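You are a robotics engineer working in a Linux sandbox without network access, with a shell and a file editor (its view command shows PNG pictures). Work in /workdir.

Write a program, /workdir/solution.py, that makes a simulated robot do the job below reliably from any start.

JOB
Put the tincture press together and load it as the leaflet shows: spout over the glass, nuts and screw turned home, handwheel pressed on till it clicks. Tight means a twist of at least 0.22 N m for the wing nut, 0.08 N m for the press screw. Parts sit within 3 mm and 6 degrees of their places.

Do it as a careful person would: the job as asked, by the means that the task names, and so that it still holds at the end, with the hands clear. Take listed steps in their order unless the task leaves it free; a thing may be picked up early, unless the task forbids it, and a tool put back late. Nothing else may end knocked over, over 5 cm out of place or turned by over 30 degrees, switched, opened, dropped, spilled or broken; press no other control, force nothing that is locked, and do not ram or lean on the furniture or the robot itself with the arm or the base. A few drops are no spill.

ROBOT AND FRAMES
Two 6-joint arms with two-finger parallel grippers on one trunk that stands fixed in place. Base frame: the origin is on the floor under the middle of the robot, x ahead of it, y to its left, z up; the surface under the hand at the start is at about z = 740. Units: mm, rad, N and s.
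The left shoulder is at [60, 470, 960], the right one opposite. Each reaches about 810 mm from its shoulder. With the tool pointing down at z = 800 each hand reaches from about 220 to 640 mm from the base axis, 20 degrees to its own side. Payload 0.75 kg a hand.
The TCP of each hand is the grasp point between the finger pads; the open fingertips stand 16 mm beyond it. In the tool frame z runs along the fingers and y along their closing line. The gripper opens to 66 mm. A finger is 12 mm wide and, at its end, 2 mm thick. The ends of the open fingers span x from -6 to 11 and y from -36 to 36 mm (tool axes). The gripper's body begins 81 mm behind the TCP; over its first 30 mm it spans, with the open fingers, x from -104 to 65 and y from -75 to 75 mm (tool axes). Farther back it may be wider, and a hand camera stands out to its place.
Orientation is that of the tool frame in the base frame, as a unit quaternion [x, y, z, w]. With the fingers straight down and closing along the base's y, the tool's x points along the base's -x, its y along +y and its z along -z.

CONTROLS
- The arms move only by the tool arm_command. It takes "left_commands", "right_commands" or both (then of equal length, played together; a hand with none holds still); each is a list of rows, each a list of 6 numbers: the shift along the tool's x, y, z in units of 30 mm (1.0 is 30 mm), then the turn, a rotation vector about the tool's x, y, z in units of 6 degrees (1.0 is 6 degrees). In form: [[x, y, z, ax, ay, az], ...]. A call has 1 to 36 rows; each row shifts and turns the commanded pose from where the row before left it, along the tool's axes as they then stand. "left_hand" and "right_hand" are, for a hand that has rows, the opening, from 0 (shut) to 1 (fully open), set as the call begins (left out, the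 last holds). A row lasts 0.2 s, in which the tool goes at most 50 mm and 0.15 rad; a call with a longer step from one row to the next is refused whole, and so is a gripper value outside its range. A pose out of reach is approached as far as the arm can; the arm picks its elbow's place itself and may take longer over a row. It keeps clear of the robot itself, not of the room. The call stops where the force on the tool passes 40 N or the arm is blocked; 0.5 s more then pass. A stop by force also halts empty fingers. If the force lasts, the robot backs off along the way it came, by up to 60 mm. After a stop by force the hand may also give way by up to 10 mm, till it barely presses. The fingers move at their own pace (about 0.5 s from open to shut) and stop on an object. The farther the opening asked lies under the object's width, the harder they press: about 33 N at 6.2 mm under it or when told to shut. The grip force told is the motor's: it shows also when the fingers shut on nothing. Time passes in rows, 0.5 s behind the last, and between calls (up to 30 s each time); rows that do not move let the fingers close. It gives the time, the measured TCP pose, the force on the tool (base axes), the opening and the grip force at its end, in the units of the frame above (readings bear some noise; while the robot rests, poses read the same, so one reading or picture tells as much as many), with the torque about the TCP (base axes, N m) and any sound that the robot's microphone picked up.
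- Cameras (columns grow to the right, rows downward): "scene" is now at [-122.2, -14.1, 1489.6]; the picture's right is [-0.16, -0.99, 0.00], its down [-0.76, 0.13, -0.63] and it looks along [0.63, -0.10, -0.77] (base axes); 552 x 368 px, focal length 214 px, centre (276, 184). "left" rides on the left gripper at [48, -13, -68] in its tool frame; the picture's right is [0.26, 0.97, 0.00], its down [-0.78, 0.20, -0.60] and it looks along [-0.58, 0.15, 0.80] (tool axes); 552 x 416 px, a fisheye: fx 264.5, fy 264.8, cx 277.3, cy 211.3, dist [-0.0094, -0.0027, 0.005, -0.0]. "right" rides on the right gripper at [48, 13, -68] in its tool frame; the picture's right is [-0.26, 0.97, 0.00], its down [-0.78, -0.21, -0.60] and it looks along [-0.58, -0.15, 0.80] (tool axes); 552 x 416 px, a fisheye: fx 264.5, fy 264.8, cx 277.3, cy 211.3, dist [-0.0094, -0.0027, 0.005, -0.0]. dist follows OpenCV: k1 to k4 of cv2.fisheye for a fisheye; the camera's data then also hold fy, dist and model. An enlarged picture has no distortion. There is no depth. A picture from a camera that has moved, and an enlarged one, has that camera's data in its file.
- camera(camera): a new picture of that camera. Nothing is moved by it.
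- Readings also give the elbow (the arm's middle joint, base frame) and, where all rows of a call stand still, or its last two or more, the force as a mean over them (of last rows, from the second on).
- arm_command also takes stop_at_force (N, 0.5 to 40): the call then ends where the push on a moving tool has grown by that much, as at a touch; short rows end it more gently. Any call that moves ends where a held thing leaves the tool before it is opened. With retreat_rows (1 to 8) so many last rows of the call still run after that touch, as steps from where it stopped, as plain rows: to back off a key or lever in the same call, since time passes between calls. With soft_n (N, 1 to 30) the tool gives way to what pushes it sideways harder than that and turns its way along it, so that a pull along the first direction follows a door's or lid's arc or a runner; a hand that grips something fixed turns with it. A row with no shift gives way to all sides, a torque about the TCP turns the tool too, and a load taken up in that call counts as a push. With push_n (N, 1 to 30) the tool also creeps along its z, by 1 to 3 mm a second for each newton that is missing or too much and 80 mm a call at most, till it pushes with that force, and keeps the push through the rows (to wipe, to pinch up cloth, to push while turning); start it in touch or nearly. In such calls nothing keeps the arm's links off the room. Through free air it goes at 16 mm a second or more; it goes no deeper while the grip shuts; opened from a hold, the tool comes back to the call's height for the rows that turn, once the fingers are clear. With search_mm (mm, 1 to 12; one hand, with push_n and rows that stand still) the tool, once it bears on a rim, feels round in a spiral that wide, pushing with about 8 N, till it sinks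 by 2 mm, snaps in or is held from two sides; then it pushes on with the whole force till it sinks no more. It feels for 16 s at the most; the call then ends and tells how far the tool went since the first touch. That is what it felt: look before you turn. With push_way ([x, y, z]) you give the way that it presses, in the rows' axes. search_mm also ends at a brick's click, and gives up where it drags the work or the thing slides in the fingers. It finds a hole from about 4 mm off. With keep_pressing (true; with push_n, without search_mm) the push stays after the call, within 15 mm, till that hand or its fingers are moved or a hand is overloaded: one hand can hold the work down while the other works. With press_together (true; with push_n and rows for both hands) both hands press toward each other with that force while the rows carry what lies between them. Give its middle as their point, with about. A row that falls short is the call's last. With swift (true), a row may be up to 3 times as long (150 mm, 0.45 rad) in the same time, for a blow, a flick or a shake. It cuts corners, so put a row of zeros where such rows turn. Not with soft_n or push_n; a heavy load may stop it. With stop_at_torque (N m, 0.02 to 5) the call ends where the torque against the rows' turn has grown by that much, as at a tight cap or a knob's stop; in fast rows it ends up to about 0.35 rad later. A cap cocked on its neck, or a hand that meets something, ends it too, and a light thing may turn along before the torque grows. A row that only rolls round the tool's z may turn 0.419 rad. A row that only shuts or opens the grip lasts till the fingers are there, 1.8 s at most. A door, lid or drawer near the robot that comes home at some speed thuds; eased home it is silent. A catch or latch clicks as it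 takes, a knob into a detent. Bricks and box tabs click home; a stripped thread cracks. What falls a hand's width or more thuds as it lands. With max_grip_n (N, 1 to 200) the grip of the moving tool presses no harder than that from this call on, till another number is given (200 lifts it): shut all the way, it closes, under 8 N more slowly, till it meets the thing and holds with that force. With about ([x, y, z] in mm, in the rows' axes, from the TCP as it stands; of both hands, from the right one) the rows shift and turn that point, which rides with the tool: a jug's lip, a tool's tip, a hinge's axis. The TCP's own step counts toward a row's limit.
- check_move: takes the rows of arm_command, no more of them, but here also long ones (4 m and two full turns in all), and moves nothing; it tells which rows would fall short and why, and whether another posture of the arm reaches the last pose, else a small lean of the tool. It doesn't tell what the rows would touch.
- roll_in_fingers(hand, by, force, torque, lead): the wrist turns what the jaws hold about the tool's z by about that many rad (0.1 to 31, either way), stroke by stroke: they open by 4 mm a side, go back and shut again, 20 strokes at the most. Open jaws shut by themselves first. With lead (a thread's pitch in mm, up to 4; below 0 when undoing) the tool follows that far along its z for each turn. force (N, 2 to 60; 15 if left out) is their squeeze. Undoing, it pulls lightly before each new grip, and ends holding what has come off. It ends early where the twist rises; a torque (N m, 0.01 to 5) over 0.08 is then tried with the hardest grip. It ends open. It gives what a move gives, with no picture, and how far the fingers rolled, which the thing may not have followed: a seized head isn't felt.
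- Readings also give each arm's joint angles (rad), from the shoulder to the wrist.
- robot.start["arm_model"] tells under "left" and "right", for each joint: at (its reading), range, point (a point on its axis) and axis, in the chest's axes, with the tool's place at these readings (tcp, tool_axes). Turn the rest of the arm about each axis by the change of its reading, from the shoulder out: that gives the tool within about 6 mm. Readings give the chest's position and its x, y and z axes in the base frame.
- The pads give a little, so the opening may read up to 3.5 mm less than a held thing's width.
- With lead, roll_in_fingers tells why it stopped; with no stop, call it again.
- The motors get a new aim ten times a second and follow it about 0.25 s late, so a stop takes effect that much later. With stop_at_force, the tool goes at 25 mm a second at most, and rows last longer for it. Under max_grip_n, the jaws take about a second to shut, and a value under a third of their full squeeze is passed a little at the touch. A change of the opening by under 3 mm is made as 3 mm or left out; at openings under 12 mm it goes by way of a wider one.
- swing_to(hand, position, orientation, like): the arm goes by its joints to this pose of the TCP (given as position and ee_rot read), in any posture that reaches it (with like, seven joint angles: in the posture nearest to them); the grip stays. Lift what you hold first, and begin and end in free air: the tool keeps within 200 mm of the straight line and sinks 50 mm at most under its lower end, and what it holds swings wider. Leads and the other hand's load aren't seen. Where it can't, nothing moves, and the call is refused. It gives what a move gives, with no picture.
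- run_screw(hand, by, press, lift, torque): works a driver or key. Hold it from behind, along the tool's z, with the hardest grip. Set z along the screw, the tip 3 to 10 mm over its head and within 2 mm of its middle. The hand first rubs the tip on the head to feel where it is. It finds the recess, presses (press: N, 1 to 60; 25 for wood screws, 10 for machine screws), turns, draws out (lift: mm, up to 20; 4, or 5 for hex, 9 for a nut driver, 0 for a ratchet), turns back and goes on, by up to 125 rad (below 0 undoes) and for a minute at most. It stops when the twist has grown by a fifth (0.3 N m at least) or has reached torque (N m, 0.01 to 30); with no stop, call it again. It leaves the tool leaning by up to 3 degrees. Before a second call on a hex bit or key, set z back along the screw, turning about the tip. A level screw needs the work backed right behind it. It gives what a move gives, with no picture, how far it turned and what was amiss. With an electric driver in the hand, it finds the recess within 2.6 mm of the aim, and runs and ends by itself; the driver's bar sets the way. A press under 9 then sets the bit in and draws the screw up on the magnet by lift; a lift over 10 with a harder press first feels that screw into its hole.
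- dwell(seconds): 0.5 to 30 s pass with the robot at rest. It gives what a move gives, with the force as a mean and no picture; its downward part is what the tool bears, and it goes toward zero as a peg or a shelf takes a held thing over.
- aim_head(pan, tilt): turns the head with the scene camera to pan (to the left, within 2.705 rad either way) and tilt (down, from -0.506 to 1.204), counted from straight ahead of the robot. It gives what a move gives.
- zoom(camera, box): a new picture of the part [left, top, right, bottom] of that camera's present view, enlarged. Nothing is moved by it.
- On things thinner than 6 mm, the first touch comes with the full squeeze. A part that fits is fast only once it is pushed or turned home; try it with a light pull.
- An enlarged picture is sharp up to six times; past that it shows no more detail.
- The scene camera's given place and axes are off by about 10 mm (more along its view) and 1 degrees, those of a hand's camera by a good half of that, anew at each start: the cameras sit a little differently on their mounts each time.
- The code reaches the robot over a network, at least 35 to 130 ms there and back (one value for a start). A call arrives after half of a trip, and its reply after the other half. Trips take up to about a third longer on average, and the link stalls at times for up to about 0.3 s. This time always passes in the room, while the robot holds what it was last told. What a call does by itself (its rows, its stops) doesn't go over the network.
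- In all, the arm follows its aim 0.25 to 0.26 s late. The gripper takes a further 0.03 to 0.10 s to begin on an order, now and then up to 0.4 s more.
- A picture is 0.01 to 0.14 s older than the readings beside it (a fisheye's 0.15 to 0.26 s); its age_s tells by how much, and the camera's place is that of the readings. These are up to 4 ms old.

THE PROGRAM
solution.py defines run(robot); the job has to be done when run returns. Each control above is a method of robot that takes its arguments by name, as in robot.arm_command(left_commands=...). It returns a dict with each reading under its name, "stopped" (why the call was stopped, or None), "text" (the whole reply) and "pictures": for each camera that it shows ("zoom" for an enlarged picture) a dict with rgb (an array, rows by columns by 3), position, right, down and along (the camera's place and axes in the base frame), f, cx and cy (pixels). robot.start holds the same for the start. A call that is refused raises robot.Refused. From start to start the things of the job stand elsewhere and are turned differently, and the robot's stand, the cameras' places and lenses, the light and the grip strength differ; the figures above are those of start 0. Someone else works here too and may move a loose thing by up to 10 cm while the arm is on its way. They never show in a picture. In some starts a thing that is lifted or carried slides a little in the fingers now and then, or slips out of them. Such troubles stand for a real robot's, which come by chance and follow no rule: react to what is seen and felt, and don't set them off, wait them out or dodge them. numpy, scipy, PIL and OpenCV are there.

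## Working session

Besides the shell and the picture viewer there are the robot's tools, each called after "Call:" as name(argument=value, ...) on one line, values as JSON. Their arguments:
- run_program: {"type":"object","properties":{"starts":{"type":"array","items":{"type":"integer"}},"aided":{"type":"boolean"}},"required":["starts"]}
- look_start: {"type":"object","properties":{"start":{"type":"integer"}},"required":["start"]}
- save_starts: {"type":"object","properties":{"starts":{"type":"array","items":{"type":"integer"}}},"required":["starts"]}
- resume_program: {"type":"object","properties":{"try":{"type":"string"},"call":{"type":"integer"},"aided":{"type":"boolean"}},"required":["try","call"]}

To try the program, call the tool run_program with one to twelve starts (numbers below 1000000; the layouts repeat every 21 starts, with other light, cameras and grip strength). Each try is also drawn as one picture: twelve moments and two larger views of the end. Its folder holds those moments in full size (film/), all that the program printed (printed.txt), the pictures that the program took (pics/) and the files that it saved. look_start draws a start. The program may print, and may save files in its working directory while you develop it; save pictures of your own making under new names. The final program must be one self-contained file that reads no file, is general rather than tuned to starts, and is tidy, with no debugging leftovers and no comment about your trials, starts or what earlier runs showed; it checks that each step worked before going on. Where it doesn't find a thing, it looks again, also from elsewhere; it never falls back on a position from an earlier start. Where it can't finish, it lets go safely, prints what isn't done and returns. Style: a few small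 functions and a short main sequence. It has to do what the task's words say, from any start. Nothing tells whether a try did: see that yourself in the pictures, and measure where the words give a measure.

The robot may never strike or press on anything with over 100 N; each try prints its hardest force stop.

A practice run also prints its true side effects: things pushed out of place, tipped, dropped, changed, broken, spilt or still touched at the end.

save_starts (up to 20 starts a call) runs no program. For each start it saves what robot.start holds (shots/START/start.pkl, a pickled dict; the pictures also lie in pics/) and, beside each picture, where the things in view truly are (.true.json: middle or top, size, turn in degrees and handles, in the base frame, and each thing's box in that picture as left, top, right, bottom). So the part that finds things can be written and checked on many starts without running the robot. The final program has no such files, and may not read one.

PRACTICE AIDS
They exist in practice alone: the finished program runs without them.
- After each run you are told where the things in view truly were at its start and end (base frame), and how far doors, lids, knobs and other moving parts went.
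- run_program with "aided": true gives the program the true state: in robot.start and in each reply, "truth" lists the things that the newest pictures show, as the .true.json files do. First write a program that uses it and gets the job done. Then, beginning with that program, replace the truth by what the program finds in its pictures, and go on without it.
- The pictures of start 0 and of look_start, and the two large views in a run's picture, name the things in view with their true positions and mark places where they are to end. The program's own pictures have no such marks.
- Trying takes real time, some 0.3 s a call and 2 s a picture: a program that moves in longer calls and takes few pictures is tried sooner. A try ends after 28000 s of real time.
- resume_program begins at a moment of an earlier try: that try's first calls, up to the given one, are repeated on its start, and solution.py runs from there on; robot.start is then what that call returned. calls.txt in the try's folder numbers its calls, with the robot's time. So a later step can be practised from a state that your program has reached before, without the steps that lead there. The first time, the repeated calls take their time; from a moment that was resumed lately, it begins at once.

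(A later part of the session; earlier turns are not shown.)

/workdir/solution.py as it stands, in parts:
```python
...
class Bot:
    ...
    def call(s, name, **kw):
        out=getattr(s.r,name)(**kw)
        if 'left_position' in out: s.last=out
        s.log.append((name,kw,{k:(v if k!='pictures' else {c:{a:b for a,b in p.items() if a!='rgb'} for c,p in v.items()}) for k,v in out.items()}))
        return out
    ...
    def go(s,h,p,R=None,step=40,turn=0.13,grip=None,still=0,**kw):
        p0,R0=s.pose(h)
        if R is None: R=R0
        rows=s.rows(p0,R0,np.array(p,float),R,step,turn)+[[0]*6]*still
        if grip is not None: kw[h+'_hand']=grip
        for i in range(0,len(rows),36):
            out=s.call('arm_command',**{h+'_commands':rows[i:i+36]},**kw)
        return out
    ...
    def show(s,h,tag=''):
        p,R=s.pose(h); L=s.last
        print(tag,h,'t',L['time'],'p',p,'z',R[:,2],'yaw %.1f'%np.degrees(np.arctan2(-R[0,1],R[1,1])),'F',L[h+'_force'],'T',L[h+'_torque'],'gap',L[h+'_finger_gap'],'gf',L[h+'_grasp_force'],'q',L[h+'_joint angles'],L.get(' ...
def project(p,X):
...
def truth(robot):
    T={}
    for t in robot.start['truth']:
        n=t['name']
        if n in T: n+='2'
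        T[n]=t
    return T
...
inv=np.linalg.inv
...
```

```bash
mkdir -p /workdir/src && cd /workdir/src && cat > 1_geometry.py <<'E'
"""Assemble and load the tincture press with two camera-guided arms.

Lengths are in mm and angles in rad. Poses are 4 x 4 matrices, or stacks of them.
"""
from dataclasses import dataclass, field

import cv2
import numpy as np
from numpy.linalg import inv, norm
from scipy.ndimage import gaussian_filter1d
from scipy.optimize import least_squares
from scipy.spatial import ConvexHull
from scipy.spatial.transform import Rotation

TABLE = 740.0
PI = np.pi
RANDOM = np.random.default_rng(0)


class Setback(Exception):
    """A step did not work; it may after another look."""


# ---------------------------------------------------------------- geometry

def pose(x=0, y=0, z=0, yaw=0, pitch=0, roll=0):
    """A shift followed by turns about z, y and x. Arrays give a stack of poses."""
    v = np.stack(np.broadcast_arrays(x, y, z, yaw, pitch, roll), -1).astype(float)
    T = np.zeros(v.shape[:-1] + (4, 4))
    turns = Rotation.from_euler("ZYX", v.reshape(-1, 6)[:, 3:]).as_matrix()
    T[..., :3, :3] = turns.reshape(v.shape[:-1] + (3, 3))
    T[..., :3, 3], T[..., 3, 3] = v[..., :3], 1
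    return T


def twist(v):
    """The pose of a shift and a rotation vector."""
    v = np.asarray(v, float)
    T = np.zeros(v.shape[:-1] + (4, 4))
    T[..., :3, :3] = Rotation.from_rotvec(v[..., 3:]).as_matrix()
    T[..., :3, 3], T[..., 3, 3] = v[..., :3], 1
    return T


def untwist(T):
    return np.concatenate([T[..., :3, 3], Rotation.from_matrix(T[..., :3, :3]).as_rotvec()], -1)


def place(T, points):
    """Points of shape (n, 3), taken through one pose or a stack of them."""
    return points @ np.swapaxes(T[..., :3, :3], -1, -2) + T[..., None, :3, 3]


def mesh(*axes):
    """Every combination of the values, as one flat array for each axis."""
    return [a.ravel() for a in np.meshgrid(*axes, indexing="ij")]


def around(n):
    return np.arange(n) * 2 * PI / n


def heading(T):
    return np.arctan2(T[..., 1, 0], T[..., 0, 0])


def lean(T):
    return np.arccos(np.clip(T[..., 2, 2], -1, 1))


E
cat > 2_arm.py <<'E'
# ---------------------------------------------------------------- arms

UPPER_ARM, CROOK, FOREARM, HAND, FINGERTIP, WIDEST = 305.86, 0.196, 300.0, 199.75, 16.0, 66.0
LOWEST_JOINTS = np.array([-2.2, -1.5, 0.5, -1.4, 0.3, -2.98])
HIGHEST_JOINTS = np.array([2.2, 1.17, 2.95, 1.4, 2.12, 2.98])


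class Arm:
    """One arm with its camera. Joints and poses are true ones: the readings plus the calibration."""

    def __init__(self, robot, name):
        self.robot, self.name, self.side = robot, name, 1 if name == "right" else -1
        self.shoulder = np.array([60, -470 * self.side, 960.0])
        self.offsets, self.mount_error = np.zeros(6), np.zeros(6)
        self.sag, self.play, self.way = np.zeros(6), np.ones(6), np.zeros(6)
        self.take(robot.start)
        self.aim = self.read - self.lag(self.read, 0)
        self.lens = Lens(robot.start["pictures"][name])
        self.mount = inv(self.forward(self.read)) @ self.lens.given

    def take(self, reply):
        self.read = np.array(reply[self.name + "_joint angles"])[[0, 1, 3, 4, 5, 6]]
        self.gap = reply[self.name + "_finger_gap"]
        self.force = np.array(reply[self.name + "_force"])
        self.torque = np.array(reply[self.name + "_torque"])
        self.reply = reply

    @property
    def joints(self):
        return self.read + self.offsets

    @property
    def tool(self):
        return self.forward(self.joints)

    @property
    def camera(self):
        """The camera's pose in the tool's frame."""
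        return twist(self.mount_error) @ self.mount

    def elbow(self, q):
        return (pose(*self.shoulder, self.side * q[..., 0], q[..., 1] + CROOK)
                @ pose(z=UPPER_ARM, pitch=q[..., 2] - CROOK))

    def forward(self, q):
        return (self.elbow(q) @ pose(z=FOREARM, yaw=self.side * q[..., 3], pitch=q[..., 4])
                @ pose(z=HAND, yaw=self.side * q[..., 5]))

    def inverse(self, T):
        wrist = T[..., :3, 3] - HAND * T[..., :3, 2] - self.shoulder
        far, waist = norm(wrist, axis=-1), np.arctan2(wrist[..., 1], wrist[..., 0])
        bend = np.arccos(np.clip((far**2 - UPPER_ARM**2 - FOREARM**2) / (2 * UPPER_ARM * FOREARM), -1, 1))
        upper = np.arccos(wrist[..., 2] / far) - np.arctan2(FOREARM * np.sin(bend), UPPER_ARM + FOREARM * np.cos(bend))
        M = np.swapaxes(pose(yaw=waist, pitch=upper + bend), -1, -2) @ T
        return np.stack([self.side * waist, upper - CROOK, bend + CROOK,
                         self.side * np.arctan2(M[..., 1, 2], M[..., 0, 2]), lean(M),
                         self.side * np.arctan2(M[..., 2, 1], -M[..., 2, 0])], -1)

    def allows(self, q, spare=0.0):
        read = q - self.offsets
        return np.all((read > LOWEST_JOINTS + spare) & (read < HIGHEST_JOINTS - spare), -1)

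    def half_play(self, q):
        load = 0.011 * np.sin(np.clip(q[..., 1] + CROOK, 0, None))
        return np.array([6, 4.5, 12, 7, 7, 7]) * 1e-3 + np.multiply.outer(load, [0, 1, 0, 0, 0, 0])

    def lag(self, q, way):
        """How far the readings rest from the aim after the joints came along the given way (+1 or -1)."""
        half = self.half_play(q)
        return self.sag + half * [0, 1, 1, 0, 0, 0] + [0, 0.003, 0, 0, 0, 0] - half * self.play * way

    def send(self, rows, opening=None, **options):
        """Play rows of [shift, turn]; whether they ran to their end."""
        scaled = (np.asarray(rows) / np.repeat([30, np.radians(6)], 3)).tolist()
        if opening is not None:
            options[self.name + "_hand"] = float(np.clip(opening / WIDEST, 0, 1))
        for first in range(0, len(scaled), 36):
            self.take(self.robot.arm_command(**{self.name + "_commands": scaled[first:first + 36]}, **options))
            if self.reply["stopped"]:
                self.aim = self.read - self.lag(self.read, 0)
                return False
        return True

    def steer(self, aims, step, turn=0.13, **options):
        """Move the aim along a path of joint angles, starting and ending gently."""
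        aims = np.vstack([self.aim, aims])
        aims = resample(aims, np.arange(len(aims)), np.linspace(0, len(aims) - 1, 8 * len(aims) - 7))
        moves = steps(self.forward(aims))
        cost = np.r_[0, np.cumsum(np.maximum(norm(moves[:, :3], axis=1) / step, norm(moves[:, 3:], axis=1) / turn))]
        ramp = np.arange(int(cost[-1] * 1.05) + 3)
        pace = np.minimum(np.minimum(ramp + 1, ramp[::-1] + 0.5), 2)
        aims = resample(aims, cost, np.r_[0, np.cumsum(pace)] / pace.sum() * cost[-1])
        self.aim = aims[-1]
        return self.send(np.vstack([steps(self.forward(aims)), np.zeros(6)]), **options)

    def follow(self, path, step=40, free=True, **options):
        """Run through true joint angles, taking up the joints' play; in free air, learn that play."""
        path = np.vstack([self.joints, path]) - self.offsets
        aims = []
        for here, there in zip(path, path[1:]):
            self.way = np.where(abs(there - here) > 8e-4, np.sign(there - here), self.way)
            aims += [here - self.lag(here, self.way), there - self.lag(there, self.way)]
        arrived = self.steer(aims, step, **options)
        if arrived and free:
            miss = np.clip(self.read - path[-1], -0.02, 0.02)
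            self.sag += 0.5 * miss
            self.play = np.clip(self.play - 0.1 * miss * self.way / self.half_play(self.read), 0.3, 2)
        return arrived

    def line(self, goal):
        """Joint angles along the straight line from the tool's pose to the goal."""
        here = self.tool
        move = untwist(inv(here) @ goal)
        count = int(max(norm(move[:3]) / 15, norm(move[3:]) / 0.15)) + 1
        return self.inverse(here @ twist(np.outer(np.arange(1, count + 1) / count, move)))

    def glide(self, goal, step=15, **options):
        path = self.line(goal)
        if not self.allows(path, -0.04).all():
            raise Setback(f"the {self.name} arm is at the end of its reach")
        return self.follow(path, step, **options)

    def grip(self, opening, force=200):
        return self.send(np.zeros((3, 6)), opening, max_grip_n=force)


def steps(poses):
    return untwist(inv(poses[:-1]) @ poses[1:])


def resample(path, marks, wanted):
    return np.stack([np.interp(wanted, marks, column) for column in path.T], -1)


E
cat > 3_camera.py <<'E'
# ---------------------------------------------------------------- cameras

class Lens:
    """The projection of one picture, fisheye or not, and the camera's pose as the robot gives it."""

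    def __init__(self, picture):
        self.focal = np.array([picture["f"], picture.get("fy", picture["f"])])
        self.centre = np.array([picture["cx"], picture["cy"]]) - 0.5
        self.size = np.array(picture["rgb"].shape[1::-1])
        self.bulge = picture["dist"] if picture.get("model") == "fisheye" else None
        axes = Rotation.from_matrix(np.transpose([picture[k] for k in ("right", "down", "along")]))
        self.given = twist(np.r_[picture["position"], axes.as_rotvec()])

    def project(self, X):
        if self.bulge is None:
            return self.centre + self.focal * X[..., :2] / np.maximum(X[..., 2:], 1e-3)
        off = np.hypot(X[..., :1], X[..., 1:2]) + 1e-9
        angle = np.minimum(np.arctan2(off, X[..., 2:]), 1.6)
        return self.centre + self.focal * X[..., :2] * angle * np.polyval([*self.bulge[::-1], 1], angle**2) / off

    def shows(self, pixels, margin=3):
        return np.all((pixels >= margin) & (pixels < self.size - 1 - margin), -1)


E
cat > ../dev/harness.py <<'E'


# ================================================================ development harness
import pickle, time, os, sys
from PIL import Image
np.set_printoptions(precision=2, suppress=True, linewidth=220)
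class Logged:
    def __init__(s, robot):
        s.r = robot; s.start = robot.start; s.Refused = robot.Refused; s.log = [('start', {}, s.slim(robot.start))]; s.truth = {}; s.note(robot.start)
    def slim(s, out):
        return {k: (v if k != 'pictures' else {c: {a: b for a, b in p.items() if a != 'rgb'} for c, p in v.items()}) for k, v in out.items()}
    def note(s, out):
        for t in out.get('truth') or []: s.truth[t['name']] = t
    def __getattr__(s, name):
        def call(**kw):
            out = getattr(s.r, name)(**kw); s.log.append((name, kw, s.slim(out))); s.note(out); return out
        return call
    def save(s): pickle.dump(s.log, open('log.pkl', 'wb'))
E
cat > ../dev/x1.py <<'E'
def vantage(arm, point, used, far=(300, 460), steep=0.75, off=0.3):
    n = 6000
    cam = pose(*point, RANDOM.uniform(-PI, PI, n), PI - steep * np.sqrt(RANDOM.random(n))) @ pose(z=-RANDOM.uniform(*far, n), yaw=RANDOM.uniform(-PI, PI, n)) @ pose(pitch=RANDOM.uniform(-off, off, n), roll=RANDOM.uniform(-off - 0.15, off - 0.25, n))
    tool = cam @ inv(arm.camera); q = arm.inverse(tool)
    P = place(tool, np.array([[0, 36, 16], [0, -36, 16], [-116, 25, -100], [-116, -25, -100], [0, 80, -75], [0, -80, -75], [66, 0, -73]]))
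    ok = arm.allows(q, 0.05) & (P[..., 2].min(1) > TABLE + 290) & (abs(P[..., 1]).max(1) < 620) & (P[..., 0].min(1) > 130) & (np.hypot(P[..., 0] - 60, abs(P[..., 1]) - 470).min(1) > 150)
    q = q[ok]; cam = cam[ok]
    if used: score = np.min([norm((q - u) * [1, 1, 1, 1.5, 1.5, 0.5], axis=1) for u in used], 0) - norm(cam[:, :3, 3] - point, axis=1) / 300
    else: score = -norm(cam[:, :2, 3] - point[:2], axis=1) - 0.5 * cam[:, 2, 3] - 20 * abs(q - arm.joints).max(1) + 400 * -cam[:, 2, 2]
    print(arm.name, point, ok.sum(), q[score.argmax()], cam[score.argmax(), :3, 3])
    return q[score.argmax()]
def zoom(arm, pts):
    uv = arm.lens.project(place(inv(arm.tool @ arm.camera), pts)); lo, hi = uv.min(0), uv.max(0); c = (lo + hi) / 2; w = min((hi - lo).max() / 2 + 22, 207)
    c = np.clip(c, w, arm.lens.size - w)
    return arm.robot.zoom(camera=arm.name, box=[float(v) for v in np.r_[c - w, c + w]])
def run(robot):
    t0 = time.time(); robot = Logged(robot)
    arms = [Arm(robot, n) for n in ('left', 'right')]
    b = robot.truth['tincture press base']; B = pose(*b['centre'][:2], TABLE, np.radians(b['yaw']))
    box = place(B, np.c_[tuple(mesh([-100, 100], [-86, 86], [0]))].tolist() + [[75, 27, 209], [-75, 27, 209]])
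    home = lambda a: a.inverse(pose(290, -430 * a.side, 1070, 0, PI))
    def go(a, q):
        z = min(a.forward(np.linspace(a.joints, q, 20))[:, 2, 3]); path = [q]
        if z < 1035: path = [(a.joints + q) / 2 - np.array([0, (1060 - z) / 400, 0, 0, 0, 0]), q]
        a.follow(path); a.follow([q]) if abs(a.joints - q).max() > 0.03 else 0
    for a in arms: go(a, home(a))
    for a in arms:
        for x, y in ((300, 480), (520, 420), (560, 120), (300, 130)):
            go(a, vantage(a, np.array([x, -a.side * y, TABLE]), [], (340, 480), 0.6, 0.15)); robot.camera(camera=a.name)
        used = [a.joints]
        for i in range(5):
            used.append(vantage(a, B[:3, 3] + [0, 0, 80], used, (300, 520), 0.95)); go(a, used[-1]); zoom(a, box)
        go(a, home(a))
    robot.camera(camera='scene')
    robot.save(); print('real', time.time() - t0)
E
cat > ../build.sh <<'E'
#!/bin/bash
# build.sh [dev files...] : joins the modules (and any development tail) into solution.py
cd /workdir; cat src/*.py > solution.py
if [ $# -gt 0 ]; then cat dev/harness.py >> solution.py; for f in "$@"; do cat dev/$f >> solution.py; done; fi
python3 -c "import solution" && wc -l solution.py
E
chmod +x ../build.sh; ../build.sh x1.py
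cd /workdir && cat > dev/fake.py <<'E'
import sys, pickle, json, numpy as np
sys.path.insert(0,'/workdir')
import solution as S
class Fake:
    class Refused(Exception): pass
    def __init__(s,n):
        s.start=pickle.load(open(f'/workdir/shots/{n}/start.pkl','rb')); s.start['truth']=json.load(open(f'/workdir/shots/{n}/pics/000_scene.true.json'))['things']
        s.state={k:v for k,v in s.start.items() if k!='pictures'}; s.A={h:S.Arm(s,h) for h in('left','right')}; s.T={h:a.tool for h,a in s.A.items()}; s.rows=0
    def arm_command(s,**kw):
        for h,a in s.A.items():
            for r in kw.get(h+'_commands',[]):
                v=np.array(r)*np.repeat([30,np.radians(6)],3); assert np.linalg.norm(v[:3])<=50 and np.linalg.norm(v[3:])<=0.15,v
                s.T[h]=s.T[h]@S.twist(v); s.rows+=1
            q=a.inverse(s.T[h]); s.state[h+'_joint angles']=list(np.insert(q,2,0))
        return dict(s.state,stopped=None)
    def camera(s,**k): return {}
    zoom=camera
if __name__=='__main__':
    import os; os.chdir('/tmp')
    for n in map(int,sys.argv[1:]):
        f=Fake(n); S.run(f); print(f.rows)
E
python3 dev/fake.py 0 14 | head -50
```

```text
281 solution.py
left [300. 480. 740.] 596 [-0.11 -0.11  1.75 -0.    1.85 -0.1 ] [ 293.37  487.67 1137.58]
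left [520. 420. 740.] 886 [ 0.33  0.31  1.25 -0.49  1.63 -1.84] [ 512.48  429.27 1137.94]
left [560. 120. 740.] 506 [ 0.74  0.6   0.73 -0.34  1.38 -2.72] [ 548.15  121.91 1158.41]
left [300. 130. 740.] 831 [ 1.24  0.26  1.36 -0.51  1.63 -1.46] [ 288.42  122.21 1130.59]
left [608. -79. 820.] 283 [0.64 0.37 1.33 0.81 0.57 1.56] [ 476.05   61.91 1157.19]
left [608. -79. 820.] 263 [ 1.31  0.39  1.28 -0.86  0.88  2.76] [ 257.16  -82.95 1123.48]
left [608. -79. 820.] 258 [ 0.63  0.22  1.51  0.19  0.37 -2.73] [ 522.5   166.16 1150.75]
left [608. -79. 820.] 279 [ 1.03  0.38  1.37 -1.22  0.48 -2.79] [ 396.6   -27.36 1155.37]
left [608. -79. 820.] 269 [ 0.36  0.71  0.6   0.53  1.4  -1.5 ] [ 587.61  244.33 1094.11]
right [ 300. -480.  740.] 562 [-0.13 -0.07  1.71  0.1   1.92 -0.17] [ 298.83 -486.03 1144.96]
right [ 520. -420.  740.] 887 [ 0.26  0.55  0.85 -0.33  1.88 -1.39] [ 524.46 -427.74 1130.1 ]
right [ 560. -120.  740.] 500 [ 0.82  0.62  0.77 -0.51  1.47 -2.48] [ 523.63 -115.15 1143.28]
right [ 300. -130.  740.] 803 [ 1.19  0.36  1.17 -0.49  1.86 -1.36] [ 299.21 -127.85 1142.48]
right [608. -79. 820.] 542 [0.07 0.   1.88 1.23 0.82 2.64] [ 516.6  -374.98 1120.17]
right [608. -79. 820.] 501 [ 0.41 -0.26  2.07  0.31  0.48 -2.16] [ 419.62 -346.02 1108.78]
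right [608. -79. 820.] 560 [ 1.09 -0.06  1.88 -0.87  0.68  2.61] [ 290.39  -82.28 1118.17]
right [608. -79. 820.] 548 [0.45 0.69 0.58 0.07 1.37 2.84] [ 623.4  -187.26 1148.9 ]
right [608. -79. 820.] 536 [ 1.18  0.08  1.8  -1.31  0.68 -2.34] [ 312.98  -46.14 1153.55]
real 1.0359776020050049
523
left [300. 480. 740.] 564 [ 0.01 -0.12  1.79 -0.1   1.9  -0.33] [ 281.96  481.21 1137.51]
left [520. 420. 740.] 876 [-0.08  0.38  1.11  0.46  1.64  1.2 ] [ 526.11  406.09 1143.74]
left [560. 120. 740.] 507 [0.55 0.48 0.95 0.08 1.27 2.46] [ 542.54  137.49 1142.5 ]
left [300. 130. 740.] 836 [0.76 0.04 1.59 0.35 1.37 1.93] [ 308.43  123.24 1133.95]
left [447. 294. 820.] 900 [ 1.04  0.66  0.74 -1.09  2.04 -2.16] [ 419.67  117.35 1185.6 ]
left [447. 294. 820.] 945 [ 0.6  -0.81  2.46 -0.31  0.41 -2.69] [ 292.41  353.61 1169.03]
left [447. 294. 820.] 926 [ 0.01  0.24  1.29  0.29  1.6  -2.91] [ 535.4   447.57 1116.47]
left [447. 294. 820.] 894 [ 0.99 -0.43  2.17 -0.81  1.48 -0.25] [ 235.84  379.63 1122.28]
left [447. 294. 820.] 943 [ 1.32  0.45  0.86 -0.95  2.05  2.93] [ 288.27   36.11 1202.23]
right [ 300. -480.  740.] 523 [-0.35 -0.21  1.84  0.4   1.82  0.45] [ 294.87 -473.41 1154.1 ]
right [ 520. -420.  740.] 819 [-0.14  0.4   1.12  0.53  1.68  1.01] [ 517.93 -424.99 1141.62]
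right [ 560. -120.  740.] 476 [0.57 0.61 0.69 0.12 1.39 2.64] [ 559.39 -117.16 1152.5 ]
right [ 300. -130.  740.] 842 [ 0.81 -0.08  1.77  0.34  1.11  2.21] [ 302.69 -125.89 1132.78]
right [447. 294. 820.] 87 [ 1.31  0.23  1.43 -1.15  0.63 -2.14] [ 277.52   30.41 1220.03]
right [447. 294. 820.] 119 [ 0.67  0.74  0.64  0.72  1.07 -2.85] [ 548.32  -30.75 1134.07]
right [447. 294. 820.] 100 [ 1.21  0.73  0.59 -0.4   1.26  0.05] [ 297.72   43.   1087.58]
right [447. 294. 820.] 101 [0.74 0.63 0.99 1.23 1.03 0.83] [ 395.09   13.04 1150.06]
right [447. 294. 820.] 101 [ 1.43  0.34  1.4  -0.91  0.56  2.31] [ 153.97   99.66 1107.6 ]
real 0.852036714553833
405
```

Call:
run_program(starts=[0,2,3,4,5,7,9,11,13,14,15,17], aided=true)

```text
start 0: the program ran to its end; ended at 110 s after 45 calls; force stops 0; side effects: none; picture: runs/014_start0/film.png
truly, at the start (base frame, mm): tincture press base middle [608.0, -79.0, 844.0], turned 93.0 degrees; dram glass middle [322.0, 360.0, 762.0], turned 3.0 degrees; spouted drip pan middle [405.0, 95.0, 749.0], turned 114.0 degrees; grooved drain disc middle [266.0, 125.0, 745.0], turned -76.0 degrees; perforated sleeve middle [325.0, 261.0, 772.0], turned -2.0 degrees; muslin herb bundle middle [412.0, 358.0, 760.0], turned -26.0 degrees; black press plate middle [373.0, -337.0, 757.0], turned -75.0 degrees; green crossbar middle [332.0, -155.0, 751.0], turned 94.0 degrees; wing nut middle [377.0, -9.0, 748.0], turned -178.0 degrees; wing nut middle [438.0, -98.0, 748.0], turned -107.0 degrees; press screw middle [468.0, -268.0, 803.0], turned -73.0 degrees; red handwheel middle [234.0, -338.0, 750.0], turned -23.0 degrees; press screw holder middle [468.0, -268.0, 760.0], turned -73.0 degrees
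truly, at the end (base frame, mm): tincture press base middle [608.0, -79.0, 844.0], turned 93.0 degrees; dram glass middle [322.0, 360.0, 762.0], turned 3.0 degrees; spouted drip pan middle [405.0, 95.0, 749.0], turned 114.0 degrees; grooved drain disc middle [266.0, 125.0, 745.0], turned -76.0 degrees; perforated sleeve middle [325.0, 261.0, 772.0], turned -2.0 degrees; muslin herb bundle middle [412.0, 358.0, 760.0], turned -26.0 degrees; black press plate middle [373.0, -337.0, 757.0], turned -75.0 degrees; green crossbar middle [332.0, -155.0, 751.0], turned 94.0 degrees; wing nut middle [377.0, -9.0, 748.0], turned -178.0 degrees; wing nut middle [438.0, -98.0, 748.0], turned -107.0 degrees; press screw middle [468.0, -268.0, 803.0], turned -73.0 degrees; red handwheel middle [234.0, -338.0, 750.0], turned -23.0 degrees; press screw holder middle [468.0, -268.0, 760.0], turned -73.0 degrees
left [300. 480. 740.] 596 [-0.11 -0.11  1.75 -0.    1.85 -0.1 ] [ 293.37  487.67 1137.58]
left [520. 420. 740.] 886 [ 0.33  0.31  1.25 -0.49  1.63 -1.84] [ 512.48  429.27 1137.94]
left [560. 120. 740.] 506 [ 0.74  0.6   0.73 -0.34  1.38 -2.72] [ 548.15  121.91 1158.41]
left [300. 130. 740.] 831 [ 1.24  0.26  1.36 -0.51  1.63 -1.46] [ 288.42  122.21 1130.59]
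left [608. -79. 820.] 283 [0.64 0.37 1.33 0.81 0.57 1.56] [ 476.05   61.91 1157.19]
left [608. -79. 820.] 263 [ 1.31  0.39  1.28 -0.86  0.88  2.76] [ 257.16  -82.95 1123.48]
left [608. -79. 820.] 258 [ 0.63  0.22  1.51  0.19  0.37 -2.73] [ 522.5   166.16 1150.75]
left [608. -79. 820.] 279 [ 1.03  0.38  1.37 -1.22  0.48 -2.79] [ 396.6   -27.36 1155.37]
left [608. -79. 820.] 269 [ 0.36  0.71  0.6   0.53  1.4  -1.5 ] [ 587.61  244.33 1094.11]
right [ 300. -480.  740.] 562 [-0.13 -0.07  1.71  0.1   1.92 -0.17] [ 298.83 -486.03 1144.96]
right [ 520. -420.  740.] 887 [ 0.26  0.55  0.85 -0.33  1.88 -1.39] [ 524.46 -427.74 1130.1 ]
right [ 560. -120.  740.] 500 [ 0.82  0.62  0.77 -0.51  1.47 -2.48] [ 523.63 -115.15 1143.28]
right [ 300. -130.  740.] 803 [ 1.19  0.36  1.17 -0.49  1.86 -1.36] [ 299.21 -127.85 1142.48]
right [608. -79. 820.] 542 [0.07 0.   1.88 1.23 0.82 2.64] [ 516.6  -374.98 1120.17]
right [608. -79. 820.] 501 [ 0.41 -0.26  2.07  0.31  0.48 -2.16] [ 419.62 -346.02 1108.78]
right [608. -79. 820.] 560 [ 1.09 -0.06  1.88 -0.87  0.68  2.61] [ 290.39  -82.28 1118.17]
right [608. -79. 820.] 548 [0.45 0.69 0.58 0.07 1.37 2.84] [ 623.4  -187.26 1148.9 ]
right [608. -79. 820.] 536 [-0.01  0.69  0.73  1.04  2.   -0.23] [ 502.47 -389.82 1137.4 ]
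real 79.87823534011841

start 2: the program ran to its end; ended at 120 s after 46 calls; force stops 0; side effects: none; picture: runs/014_start2/film.png
truly, at the start (base frame, mm): tincture press base middle [590.0, 25.0, 844.0], turned 105.0 degrees; dram glass middle [354.0, 24.0, 762.0], turned 57.0 degrees; spouted drip pan middle [617.0, 290.0, 749.0], turned -11.0 degrees; grooved drain disc middle [340.0, 332.0, 745.0], turned 64.0 degrees; perforated sleeve middle [432.0, 286.0, 772.0], turned -83.0 degrees; muslin herb bundle middle [395.0, 426.0, 760.0], turned -117.0 degrees; black press plate middle [405.0, 191.0, 757.0], turned -80.0 degrees; green crossbar middle [390.0, -330.0, 751.0], turned -150.0 degrees; wing nut middle [293.0, -157.0, 748.0], turned -3.0 degrees; wing nut middle [347.0, -123.0, 748.0], turned -81.0 degrees; press screw middle [596.0, -152.0, 803.0], turned -124.0 degrees; red handwheel middle [435.0, -216.0, 750.0], turned 68.0 degrees; press screw holder middle [596.0, -153.0, 760.0], turned -124.0 degrees; tincture press leaflet middle [826.0, 326.0, 873.0], turned -89.0 degrees
truly, at the end (base frame, mm): tincture press base middle [590.0, 25.0, 844.0], turned 105.0 degrees; dram glass middle [354.0, 24.0, 762.0], turned 57.0 degrees; spouted drip pan middle [617.0, 290.0, 749.0], turned -11.0 degrees; grooved drain disc middle [340.0, 332.0, 745.0], turned 64.0 degrees; perforated sleeve middle [432.0, 286.0, 772.0], turned -83.0 degrees; muslin herb bundle middle [395.0, 426.0, 760.0], turned -117.0 degrees; black press plate middle [405.0, 191.0, 757.0], turned -80.0 degrees; green crossbar middle [390.0, -330.0, 751.0], turned -150.0 degrees; wing nut middle [293.0, -157.0, 748.0], turned -3.0 degrees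; wing nut middle [347.0, -123.0, 748.0], turned -81.0 degrees; press screw middle [596.0, -152.0, 803.0], turned -124.0 degrees; red handwheel middle [435.0, -216.0, 750.0], turned 68.0 degrees
left [300. 480. 740.] 625 [-0.1  -0.12  1.74 -0.    1.87 -0.1 ] [ 293.37  487.67 1137.58]
left [520. 420. 740.] 961 [ 0.32  0.31  1.23 -0.5   1.64 -1.85] [ 512.48  429.27 1137.94]
left [560. 120. 740.] 551 [ 0.73  0.61  0.69 -0.33  1.41 -2.74] [ 548.15  121.91 1158.41]
left [300. 130. 740.] 883 [ 1.24  0.25  1.35 -0.51  1.65 -1.47] [ 288.42  122.21 1130.59]
left [590.  25. 820.] 530 [ 0.38 -0.02  1.88  1.32  0.51  2.18] [ 486.36  252.45 1159.12]
left [590.  25. 820.] 504 [0.64 0.74 0.58 0.26 1.29 2.9 ] [ 557.17   59.5  1124.66]
left [590.  25. 820.] 506 [ 1.35 -0.14  1.95 -1.09  0.74  2.64] [ 200.28   62.82 1126.86]
left [590.  25. 820.] 534 [ 0.    0.1   1.46  0.88  1.13 -2.73] [ 539.26  403.57 1166.04]
left [590.  25. 820.] 501 [ 0.9  -0.24  2.01 -1.17  0.5  -1.59] [ 372.46  212.89 1196.58]
right [ 300. -480.  740.] 563 [-0.14 -0.07  1.7   0.1   1.92 -0.16] [ 298.83 -486.03 1144.96]
right [ 520. -420.  740.] 885 [ 0.27  0.55  0.84 -0.33  1.89 -1.38] [ 524.46 -427.74 1130.1 ]
right [ 560. -120.  740.] 502 [ 0.82  0.62  0.77 -0.52  1.48 -2.47] [ 523.63 -115.15 1143.28]
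right [ 300. -130.  740.] 803 [ 1.19  0.37  1.16 -0.49  1.86 -1.35] [ 299.21 -127.85 1142.48]
right [590.  25. 820.] 394 [0.37 0.02 1.86 1.18 0.55 2.82] [ 498.6  -270.98 1120.17]
right [590.  25. 820.] 373 [ 1.01  0.6   0.87 -0.22  0.98  2.87] [ 416.34   61.17 1139.15]
right [590.  25. 820.] 408 [ 0.15  0.19  1.5   0.71  0.68 -2.6 ] [ 580.78 -380.57 1128.97]
right [590.  25. 820.] 386 [0.37 0.76 0.7  1.   1.58 0.78] [ 502.05 -155.67 1132.77]
right [590.  25. 820.] 383 [ 1.   -0.22  1.98 -0.81  0.41 -2.92] [ 312.2  -126.26 1193.08]
real 92.47519659996033

start 3: the program ran to its end; ended at 118 s after 46 calls; force stops 0; side effects: none; picture: runs/014_start3/film.png
truly, at the start (base frame, mm): tincture press base middle [475.0, 36.0, 844.0], turned 133.0 degrees; dram glass middle [247.0, 43.0, 762.0], turned -98.0 degrees; spouted drip pan middle [429.0, 298.0, 749.0], turned -68.0 degrees; grooved drain disc middle [269.0, 328.0, 745.0], turned 70.0 degrees; perforated sleeve middle [299.0, 442.0, 772.0], turned 163.0 degrees; muslin herb bundle middle [247.0, 203.0, 760.0], turned -180.0 degrees; black press plate middle [468.0, -311.0, 757.0], turned 82.0 degrees; green crossbar middle [289.0, -197.0, 751.0], turned 55.0 degrees; wing nut middle [194.0, -68.0, 748.0], turned -166.0 degrees; wing nut middle [258.0, -23.0, 748.0], turned 40.0 degrees; press screw middle [418.0, -181.0, 803.0], turned -105.0 degrees; red handwheel middle [509.0, -179.0, 750.0], turned 115.0 degrees; press screw holder middle [418.0, -181.0, 760.0], turned -105.0 degrees; tincture press leaflet middle [635.0, 410.0, 873.0], turned -90.0 degrees
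truly, at the end (base frame, mm): tincture press base middle [475.0, 36.0, 844.0], turned 133.0 degrees; dram glass middle [247.0, 43.0, 762.0], turned -98.0 degrees; spouted drip pan middle [429.0, 298.0, 749.0], turned -68.0 degrees; grooved drain disc middle [269.0, 328.0, 745.0], turned 70.0 degrees; perforated sleeve middle [299.0, 442.0, 772.0], turned 163.0 degrees; muslin herb bundle middle [247.0, 203.0, 760.0], turned -180.0 degrees; black press plate middle [468.0, -311.0, 757.0], turned 82.0 degrees; green crossbar middle [289.0, -197.0, 751.0], turned 55.0 degrees; wing nut middle [194.0, -68.0, 748.0], turned -166.0 degrees; wing nut middle [258.0, -23.0, 748.0], turned 40.0 degrees; press screw middle [418.0, -181.0, 803.0], turned -105.0 degrees; red handwheel middle [509.0, -179.0, 750.0], turned 115.0 degrees; press screw holder middle [418.0, -181.0, 760.0], turned -105.0 degrees; tincture press leaflet middle [635.0, 410.0, 873.0], turned -90.0 degrees
left [300. 480. 740.] 597 [-0.11 -0.12  1.75 -0.    1.85 -0.1 ] [ 293.37  487.67 1137.58]
left [520. 420. 740.] 885 [ 0.32  0.31  1.25 -0.49  1.63 -1.84] [ 512.48  429.27 1137.94]
left [560. 120. 740.] 505 [ 0.74  0.6   0.72 -0.34  1.39 -2.73] [ 548.15  121.91 1158.41]
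left [300. 130. 740.] 829 [ 1.24  0.26  1.36 -0.51  1.63 -1.46] [ 288.42  122.21 1130.59]
left [475.  36. 820.] 733 [ 0.54 -0.37  2.23  1.29  0.36  2.25] [ 371.36  263.45 1159.12]
left [475.  36. 820.] 661 [0.03 0.83 0.65 1.21 2.   0.26] [ 524.85  351.59 1124.63]
left [475.  36. 820.] 668 [0.77 0.34 1.26 0.01 0.9  2.46] [ 455.77   58.15 1139.17]
left [475.  36. 820.] 678 [-0.01 -0.3   2.01  0.77  0.95 -2.69] [ 419.94  438.77 1125.87]
left [475.  36. 820.] 675 [ 1.19 -0.36  2.22 -1.27  0.63 -2.59] [ 249.    154.   1159.91]
right [ 300. -480.  740.] 565 [-0.13 -0.07  1.7   0.11  1.92 -0.16] [ 298.83 -486.03 1144.96]
right [ 520. -420.  740.] 887 [ 0.27  0.54  0.85 -0.33  1.88 -1.38] [ 524.46 -427.74 1130.1 ]
right [ 560. -120.  740.] 503 [ 0.82  0.61  0.77 -0.51  1.47 -2.48] [ 523.63 -115.15 1143.28]
right [ 300. -130.  740.] 803 [ 1.19  0.36  1.17 -0.49  1.86 -1.35] [ 299.21 -127.85 1142.48]
right [475.  36. 820.] 542 [ 0.5  -0.16  2.01  1.06  0.63  2.92] [ 418.26 -238.6  1129.51]
right [475.  36. 820.] 497 [ 1.16 -0.15  2.01 -0.83  0.43  2.29] [ 224.16  -79.3  1110.19]
right [475.  36. 820.] 562 [0.15 0.72 0.77 1.11 2.07 0.59] [ 489.16 -297.13 1152.83]
right [475.  36. 820.] 538 [ 0.21  0.03  1.78  0.95  0.83 -2.89] [ 505.29 -332.73 1098.7 ]
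right [475.  36. 820.] 536 [0.8  0.58 0.69 0.   1.36 2.52] [ 469.73  -23.29 1175.58]
real 89.49598526954651

start 4: the program ran to its end; ended at 128 s after 47 calls; force stops 0; side effects: none; picture: runs/014_start4/film.png
truly, at the start (base frame, mm): tincture press base middle [501.0, 42.0, 844.0], turned -81.0 degrees; dram glass middle [278.0, 266.0, 762.0], turned -155.0 degrees; spouted drip pan middle [492.0, 327.0, 749.0], turned -69.0 degrees; grooved drain disc middle [246.0, 131.0, 745.0], turned -15.0 degrees; perforated sleeve middle [262.0, 450.0, 772.0], turned 111.0 degrees; muslin herb bundle middle [457.0, 522.0, 760.0], turned 6.0 degrees; black press plate middle [333.0, -250.0, 757.0], turned -150.0 degrees; green crossbar middle [328.0, 85.0, 751.0], turned -97.0 degrees; wing nut middle [230.0, 16.0, 748.0], turned -93.0 degrees; wing nut middle [582.0, -121.0, 748.0], turned 70.0 degrees; press screw middle [481.0, -136.0, 803.0], turned -89.0 degrees; red handwheel middle [315.0, -153.0, 750.0], turned 15.0 degrees; press screw holder middle [481.0, -136.0, 760.0], turned -89.0 degrees
truly, at the end (base frame, mm): tincture press base middle [501.0, 42.0, 844.0], turned -81.0 degrees; dram glass middle [278.0, 266.0, 762.0], turned -155.0 degrees; spouted drip pan middle [492.0, 327.0, 749.0], turned -69.0 degrees; grooved drain disc middle [246.0, 131.0, 745.0], turned -15.0 degrees; perforated sleeve middle [262.0, 450.0, 772.0], turned 111.0 degrees; muslin herb bundle middle [457.0, 522.0, 760.0], turned 6.0 degrees; black press plate middle [333.0, -250.0, 757.0], turned -150.0 degrees; green crossbar middle [328.0, 85.0, 751.0], turned -97.0 degrees; wing nut middle [230.0, 16.0, 748.0], turned -93.0 degrees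; wing nut middle [582.0, -121.0, 748.0], turned 70.0 degrees; press screw middle [481.0, -136.0, 803.0], turned -89.0 degrees; red handwheel middle [315.0, -153.0, 750.0], turned 15.0 degrees
left [300. 480. 740.] 596 [-0.11 -0.11  1.75 -0.    1.85 -0.1 ] [ 293.37  487.67 1137.58]
left [520. 420. 740.] 885 [ 0.33  0.31  1.25 -0.49  1.63 -1.83] [ 512.48  429.27 1137.94]
left [560. 120. 740.] 506 [ 0.74  0.6   0.73 -0.34  1.38 -2.72] [ 548.15  121.91 1158.41]
left [300. 130. 740.] 832 [ 1.24  0.26  1.36 -0.51  1.63 -1.46] [ 288.42  122.21 1130.59]
left [501.  42. 820.] 706 [ 0.47 -0.3   2.18  1.35  0.42  2.17] [ 397.36  269.45 1159.12]
left [501.  42. 820.] 660 [0.46 0.74 0.68 0.81 1.67 1.83] [ 511.22  108.49 1126.88]
left [501.  42. 820.] 665 [ 0.54 -0.72  2.44  0.44  0.37 -2.84] [ 308.97  344.25 1141.53]
left [501.  42. 820.] 666 [ 1.22  0.32  1.39 -0.86  0.85  2.9 ] [ 301.91  -43.18 1127.06]
left [501.  42. 820.] 669 [ 1.08 -0.35  2.21 -1.25  0.53 -2.64] [ 275.    160.   1159.91]
right [ 300. -480.  740.] 562 [-0.13 -0.07  1.71  0.1   1.92 -0.16] [ 298.83 -486.03 1144.96]
right [ 520. -420.  740.] 880 [ 0.26  0.55  0.85 -0.33  1.88 -1.39] [ 524.46 -427.74 1130.1 ]
right [ 560. -120.  740.] 499 [ 0.82  0.62  0.76 -0.51  1.47 -2.48] [ 523.63 -115.15 1143.28]
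right [ 300. -130.  740.] 799 [ 1.19  0.36  1.17 -0.49  1.86 -1.36] [ 299.21 -127.85 1142.48]
right [501.  42. 820.] 498 [ 0.55 -0.21  2.11  1.16  0.38  2.91] [ 409.6  -253.98 1120.17]
right [501.  42. 820.] 458 [ 1.09 -0.1   1.95 -0.74  0.39  2.17] [ 250.16  -73.3  1110.19]
right [501.  42. 820.] 530 [0.48 0.79 0.58 0.93 1.85 1.1 ] [ 452.86 -119.77 1145.85]
right [501.  42. 820.] 515 [ 0.21  0.12  1.67  0.93  0.84 -2.86] [ 531.29 -326.73 1098.7 ]
right [501.  42. 820.] 490 [ 0.99  0.11  1.68 -0.48  0.47 -2.72] [ 376.99  -62.27 1149.71]
real 100.49514436721802

start 5: the program ran to its end; ended at 122 s after 49 calls; force stops 0; side effects: none; picture: runs/014_start5/film.png
truly, at the start (base frame, mm): tincture press base middle [492.0, -82.0, 844.0], turned -77.0 degrees; dram glass middle [316.0, 395.0, 762.0], turned 29.0 degrees; spouted drip pan middle [337.0, 113.0, 749.0], turned -80.0 degrees; grooved drain disc middle [275.0, 274.0, 745.0], turned 174.0 degrees; perforated sleeve middle [480.0, 206.0, 772.0], turned -7.0 degrees; muslin herb bundle middle [364.0, 243.0, 760.0], turned 175.0 degrees; black press plate middle [286.0, -30.0, 757.0], turned 11.0 degrees; green crossbar middle [323.0, -304.0, 751.0], turned 84.0 degrees; wing nut middle [310.0, -127.0, 748.0], turned 33.0 degrees; wing nut middle [297.0, -501.0, 748.0], turned 45.0 degrees; press screw middle [595.0, -303.0, 803.0], turned -126.0 degrees; red handwheel middle [250.0, -351.0, 750.0], turned -93.0 degrees; press screw holder middle [595.0, -303.0, 760.0], turned -126.0 degrees
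truly, at the end (base frame, mm): tincture press base middle [492.0, -82.0, 844.0], turned -77.0 degrees; dram glass middle [316.0, 395.0, 762.0], turned 29.0 degrees; spouted drip pan middle [337.0, 113.0, 749.0], turned -80.0 degrees; grooved drain disc middle [275.0, 274.0, 745.0], turned 174.0 degrees; perforated sleeve middle [480.0, 206.0, 772.0], turned -7.0 degrees; muslin herb bundle middle [364.0, 243.0, 760.0], turned 175.0 degrees; black press plate middle [286.0, -30.0, 757.0], turned 11.0 degrees; green crossbar middle [323.0, -304.0, 751.0], turned 84.0 degrees; wing nut middle [310.0, -127.0, 748.0], turned 33.0 degrees; wing nut middle [297.0, -501.0, 748.0], turned 45.0 degrees; press screw middle [595.0, -303.0, 803.0], turned -126.0 degrees; red handwheel middle [250.0, -351.0, 750.0], turned -93.0 degrees
left [300. 480. 740.] 601 [-0.11 -0.11  1.75 -0.    1.85 -0.1 ] [ 293.37  487.67 1137.58]
left [520. 420. 740.] 887 [ 0.33  0.31  1.25 -0.49  1.63 -1.84] [ 512.48  429.27 1137.94]
left [560. 120. 740.] 506 [ 0.74  0.6   0.73 -0.34  1.39 -2.73] [ 548.15  121.91 1158.41]
left [300. 130. 740.] 832 [ 1.24  0.26  1.36 -0.51  1.63 -1.46] [ 288.42  122.21 1130.59]
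left [492. -82. 820.] 450 [0.3  0.44 1.28 1.21 1.04 2.49] [ 590.1   212.62 1129.67]
left [492. -82. 820.] 414 [ 1.04  0.29  1.38 -0.21  0.57  2.1 ] [ 324.88  -31.29 1142.84]
left [492. -82. 820.] 393 [ 0.69 -0.21  1.99  0.5   0.44 -2.32] [ 384.63  228.38 1124.94]
left [492. -82. 820.] 405 [ 1.18 -0.04  1.9  -1.07  0.4  -2.74] [ 265.7    43.89 1158.39]
left [492. -82. 820.] 415 [0.73 0.67 0.61 0.39 1.54 0.65] [ 395.49   53.6  1129.97]
right [ 300. -480.  740.] 564 [-0.13 -0.07  1.71  0.11  1.92 -0.16] [ 298.83 -486.03 1144.96]
right [ 520. -420.  740.] 884 [ 0.27  0.54  0.85 -0.33  1.88 -1.38] [ 524.46 -427.74 1130.1 ]
right [ 560. -120.  740.] 502 [ 0.82  0.62  0.77 -0.51  1.48 -2.47] [ 523.63 -115.15 1143.28]
right [ 300. -130.  740.] 807 [ 1.19  0.36  1.17 -0.49  1.86 -1.35] [ 299.21 -127.85 1142.48]
right [492. -82. 820.] 766 [ 0.09 -0.38  2.26  1.23  0.8   2.65] [ 400.6  -377.98 1120.17]
right [492. -82. 820.] 730 [0.71 0.7  0.59 0.13 1.4  2.75] [ 519.14  -41.63 1139.1 ]
right [492. -82. 820.] 793 [ 0.64 -0.28  2.07  0.24  0.45 -2.61] [ 388.6  -257.45 1137.15]
right [492. -82. 820.] 769 [ 0.88 -0.56  2.34 -0.45  0.36  2.88] [ 263.51 -221.07 1153.44]
right [492. -82. 820.] 751 [ 0.15  0.34  1.36  0.95  1.62 -0.31] [ 428.93 -311.5  1114.27]
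real 89.12024521827698

start 7: the program ran to its end; ended at 119 s after 48 calls; force stops 0; side effects: none; picture: runs/014_start7/film.png
truly, at the start (base frame, mm): tincture press base middle [535.0, 136.0, 844.0], turned -91.0 degrees; dram glass middle [321.0, 313.0, 762.0], turned -74.0 degrees; spouted drip pan middle [602.0, 427.0, 749.0], turned 101.0 degrees; grooved drain disc middle [314.0, 219.0, 745.0], turned 161.0 degrees; perforated sleeve middle [437.0, 414.0, 772.0], turned 74.0 degrees; muslin herb bundle middle [473.0, 505.0, 760.0], turned 91.0 degrees; black press plate middle [405.0, -101.0, 757.0], turned -179.0 degrees; green crossbar middle [483.0, -35.0, 751.0], turned 1.0 degrees; wing nut middle [331.0, -40.0, 748.0], turned -81.0 degrees; wing nut middle [335.0, 110.0, 748.0], turned 166.0 degrees; press screw middle [627.0, -110.0, 803.0], turned -88.0 degrees; red handwheel middle [354.0, -239.0, 750.0], turned -32.0 degrees
truly, at the end (base frame, mm): tincture press base middle [535.0, 136.0, 844.0], turned -91.0 degrees; dram glass middle [321.0, 313.0, 762.0], turned -74.0 degrees; spouted drip pan middle [602.0, 427.0, 749.0], turned 101.0 degrees; grooved drain disc middle [314.0, 219.0, 745.0], turned 161.0 degrees; perforated sleeve middle [437.0, 414.0, 772.0], turned 74.0 degrees; muslin herb bundle middle [473.0, 505.0, 760.0], turned 91.0 degrees; black press plate middle [405.0, -101.0, 757.0], turned -179.0 degrees; green crossbar middle [483.0, -35.0, 751.0], turned 1.0 degrees; wing nut middle [331.0, -40.0, 748.0], turned -81.0 degrees; wing nut middle [335.0, 110.0, 748.0], turned 166.0 degrees; press screw middle [627.0, -110.0, 803.0], turned -88.0 degrees; red handwheel middle [354.0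, -239.0, 750.0], turned -32.0 degrees
left [300. 480. 740.] 599 [-0.11 -0.11  1.75 -0.    1.85 -0.1 ] [ 293.37  487.67 1137.58]
left [520. 420. 740.] 884 [ 0.33  0.31  1.25 -0.49  1.63 -1.83] [ 512.48  429.27 1137.94]
left [560. 120. 740.] 507 [ 0.74  0.6   0.73 -0.34  1.38 -2.73] [ 548.15  121.91 1158.41]
left [300. 130. 740.] 833 [ 1.24  0.25  1.36 -0.51  1.63 -1.46] [ 288.42  122.21 1130.59]
left [535. 136. 820.] 844 [ 0.27 -0.38  2.2   1.03  0.5   2.  ] [ 397.62  323.66 1168.89]
left [535. 136. 820.] 790 [0.27 0.74 0.69 0.81 1.8  1.7 ] [ 545.22  202.49 1126.88]
left [535. 136. 820.] 790 [ 1.22 -0.67  2.36 -1.05  0.69  2.82] [ 193.5   212.15 1152.9 ]
left [535. 136. 820.] 836 [ 0.22 -0.2   1.99  0.43  0.46 -2.76] [ 471.42  393.69 1138.28]
left [535. 136. 820.] 798 [ 0.95  0.65  0.63 -0.53  1.7   2.81] [ 453.66   37.56 1141.42]
right [ 300. -480.  740.] 570 [-0.14 -0.07  1.7   0.1   1.93 -0.16] [ 298.83 -486.03 1144.96]
right [ 520. -420.  740.] 904 [ 0.26  0.55  0.84 -0.33  1.89 -1.39] [ 524.46 -427.74 1130.1 ]
right [ 560. -120.  740.] 512 [ 0.73  0.67  0.65 -0.3   1.49 -2.2 ] [ 545.98 -144.34 1127.1 ]
right [ 300. -130.  740.] 818 [ 1.19  0.37  1.16 -0.49  1.86 -1.36] [ 299.21 -127.85 1142.48]
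right [535. 136. 820.] 275 [0.38 0.35 1.47 1.22 0.69 2.71] [ 578.73 -214.03 1108.89]
right [535. 136. 820.] 267 [ 1.16  0.03  1.74 -0.72  0.42  2.49] [ 251.21  -12.61 1148.27]
right [535. 136. 820.] 283 [ 0.86  0.2   1.47  0.06  0.58 -2.88] [ 431.73  -69.   1157.6 ]
right [535. 136. 820.] 260 [0.95 0.67 0.58 0.2  1.15 1.25] [ 353.49   58.83 1165.97]
right [535. 136. 820.] 285 [ 1.37  0.79  0.62 -0.92  1.22  2.74] [ 269.37  154.45 1121.18]
real 93.12587642669678

start 9: the program ran to its end; ended at 120 s after 45 calls; force stops 0; side effects: none; picture: runs/014_start9/film.png
truly, at the start (base frame, mm): tincture press base middle [499.0, -51.0, 844.0], turned -75.0 degrees; dram glass middle [280.0, 159.0, 762.0], turned -58.0 degrees; spouted drip pan middle [576.0, 169.0, 749.0], turned -120.0 degrees; grooved drain disc middle [442.0, 123.0, 745.0], turned -77.0 degrees; perforated sleeve middle [541.0, 401.0, 772.0], turned -66.0 degrees; muslin herb bundle middle [334.0, 407.0, 760.0], turned 115.0 degrees; black press plate middle [306.0, 42.0, 757.0], turned 62.0 degrees; green crossbar middle [553.0, -329.0, 751.0], turned -170.0 degrees; wing nut middle [315.0, -153.0, 748.0], turned -22.0 degrees; wing nut middle [467.0, -239.0, 748.0], turned 73.0 degrees; press screw middle [554.0, -241.0, 803.0], turned -77.0 degrees; red handwheel middle [409.0, -418.0, 750.0], turned -27.0 degrees; press screw holder middle [554.0, -241.0, 760.0], turned -77.0 degrees
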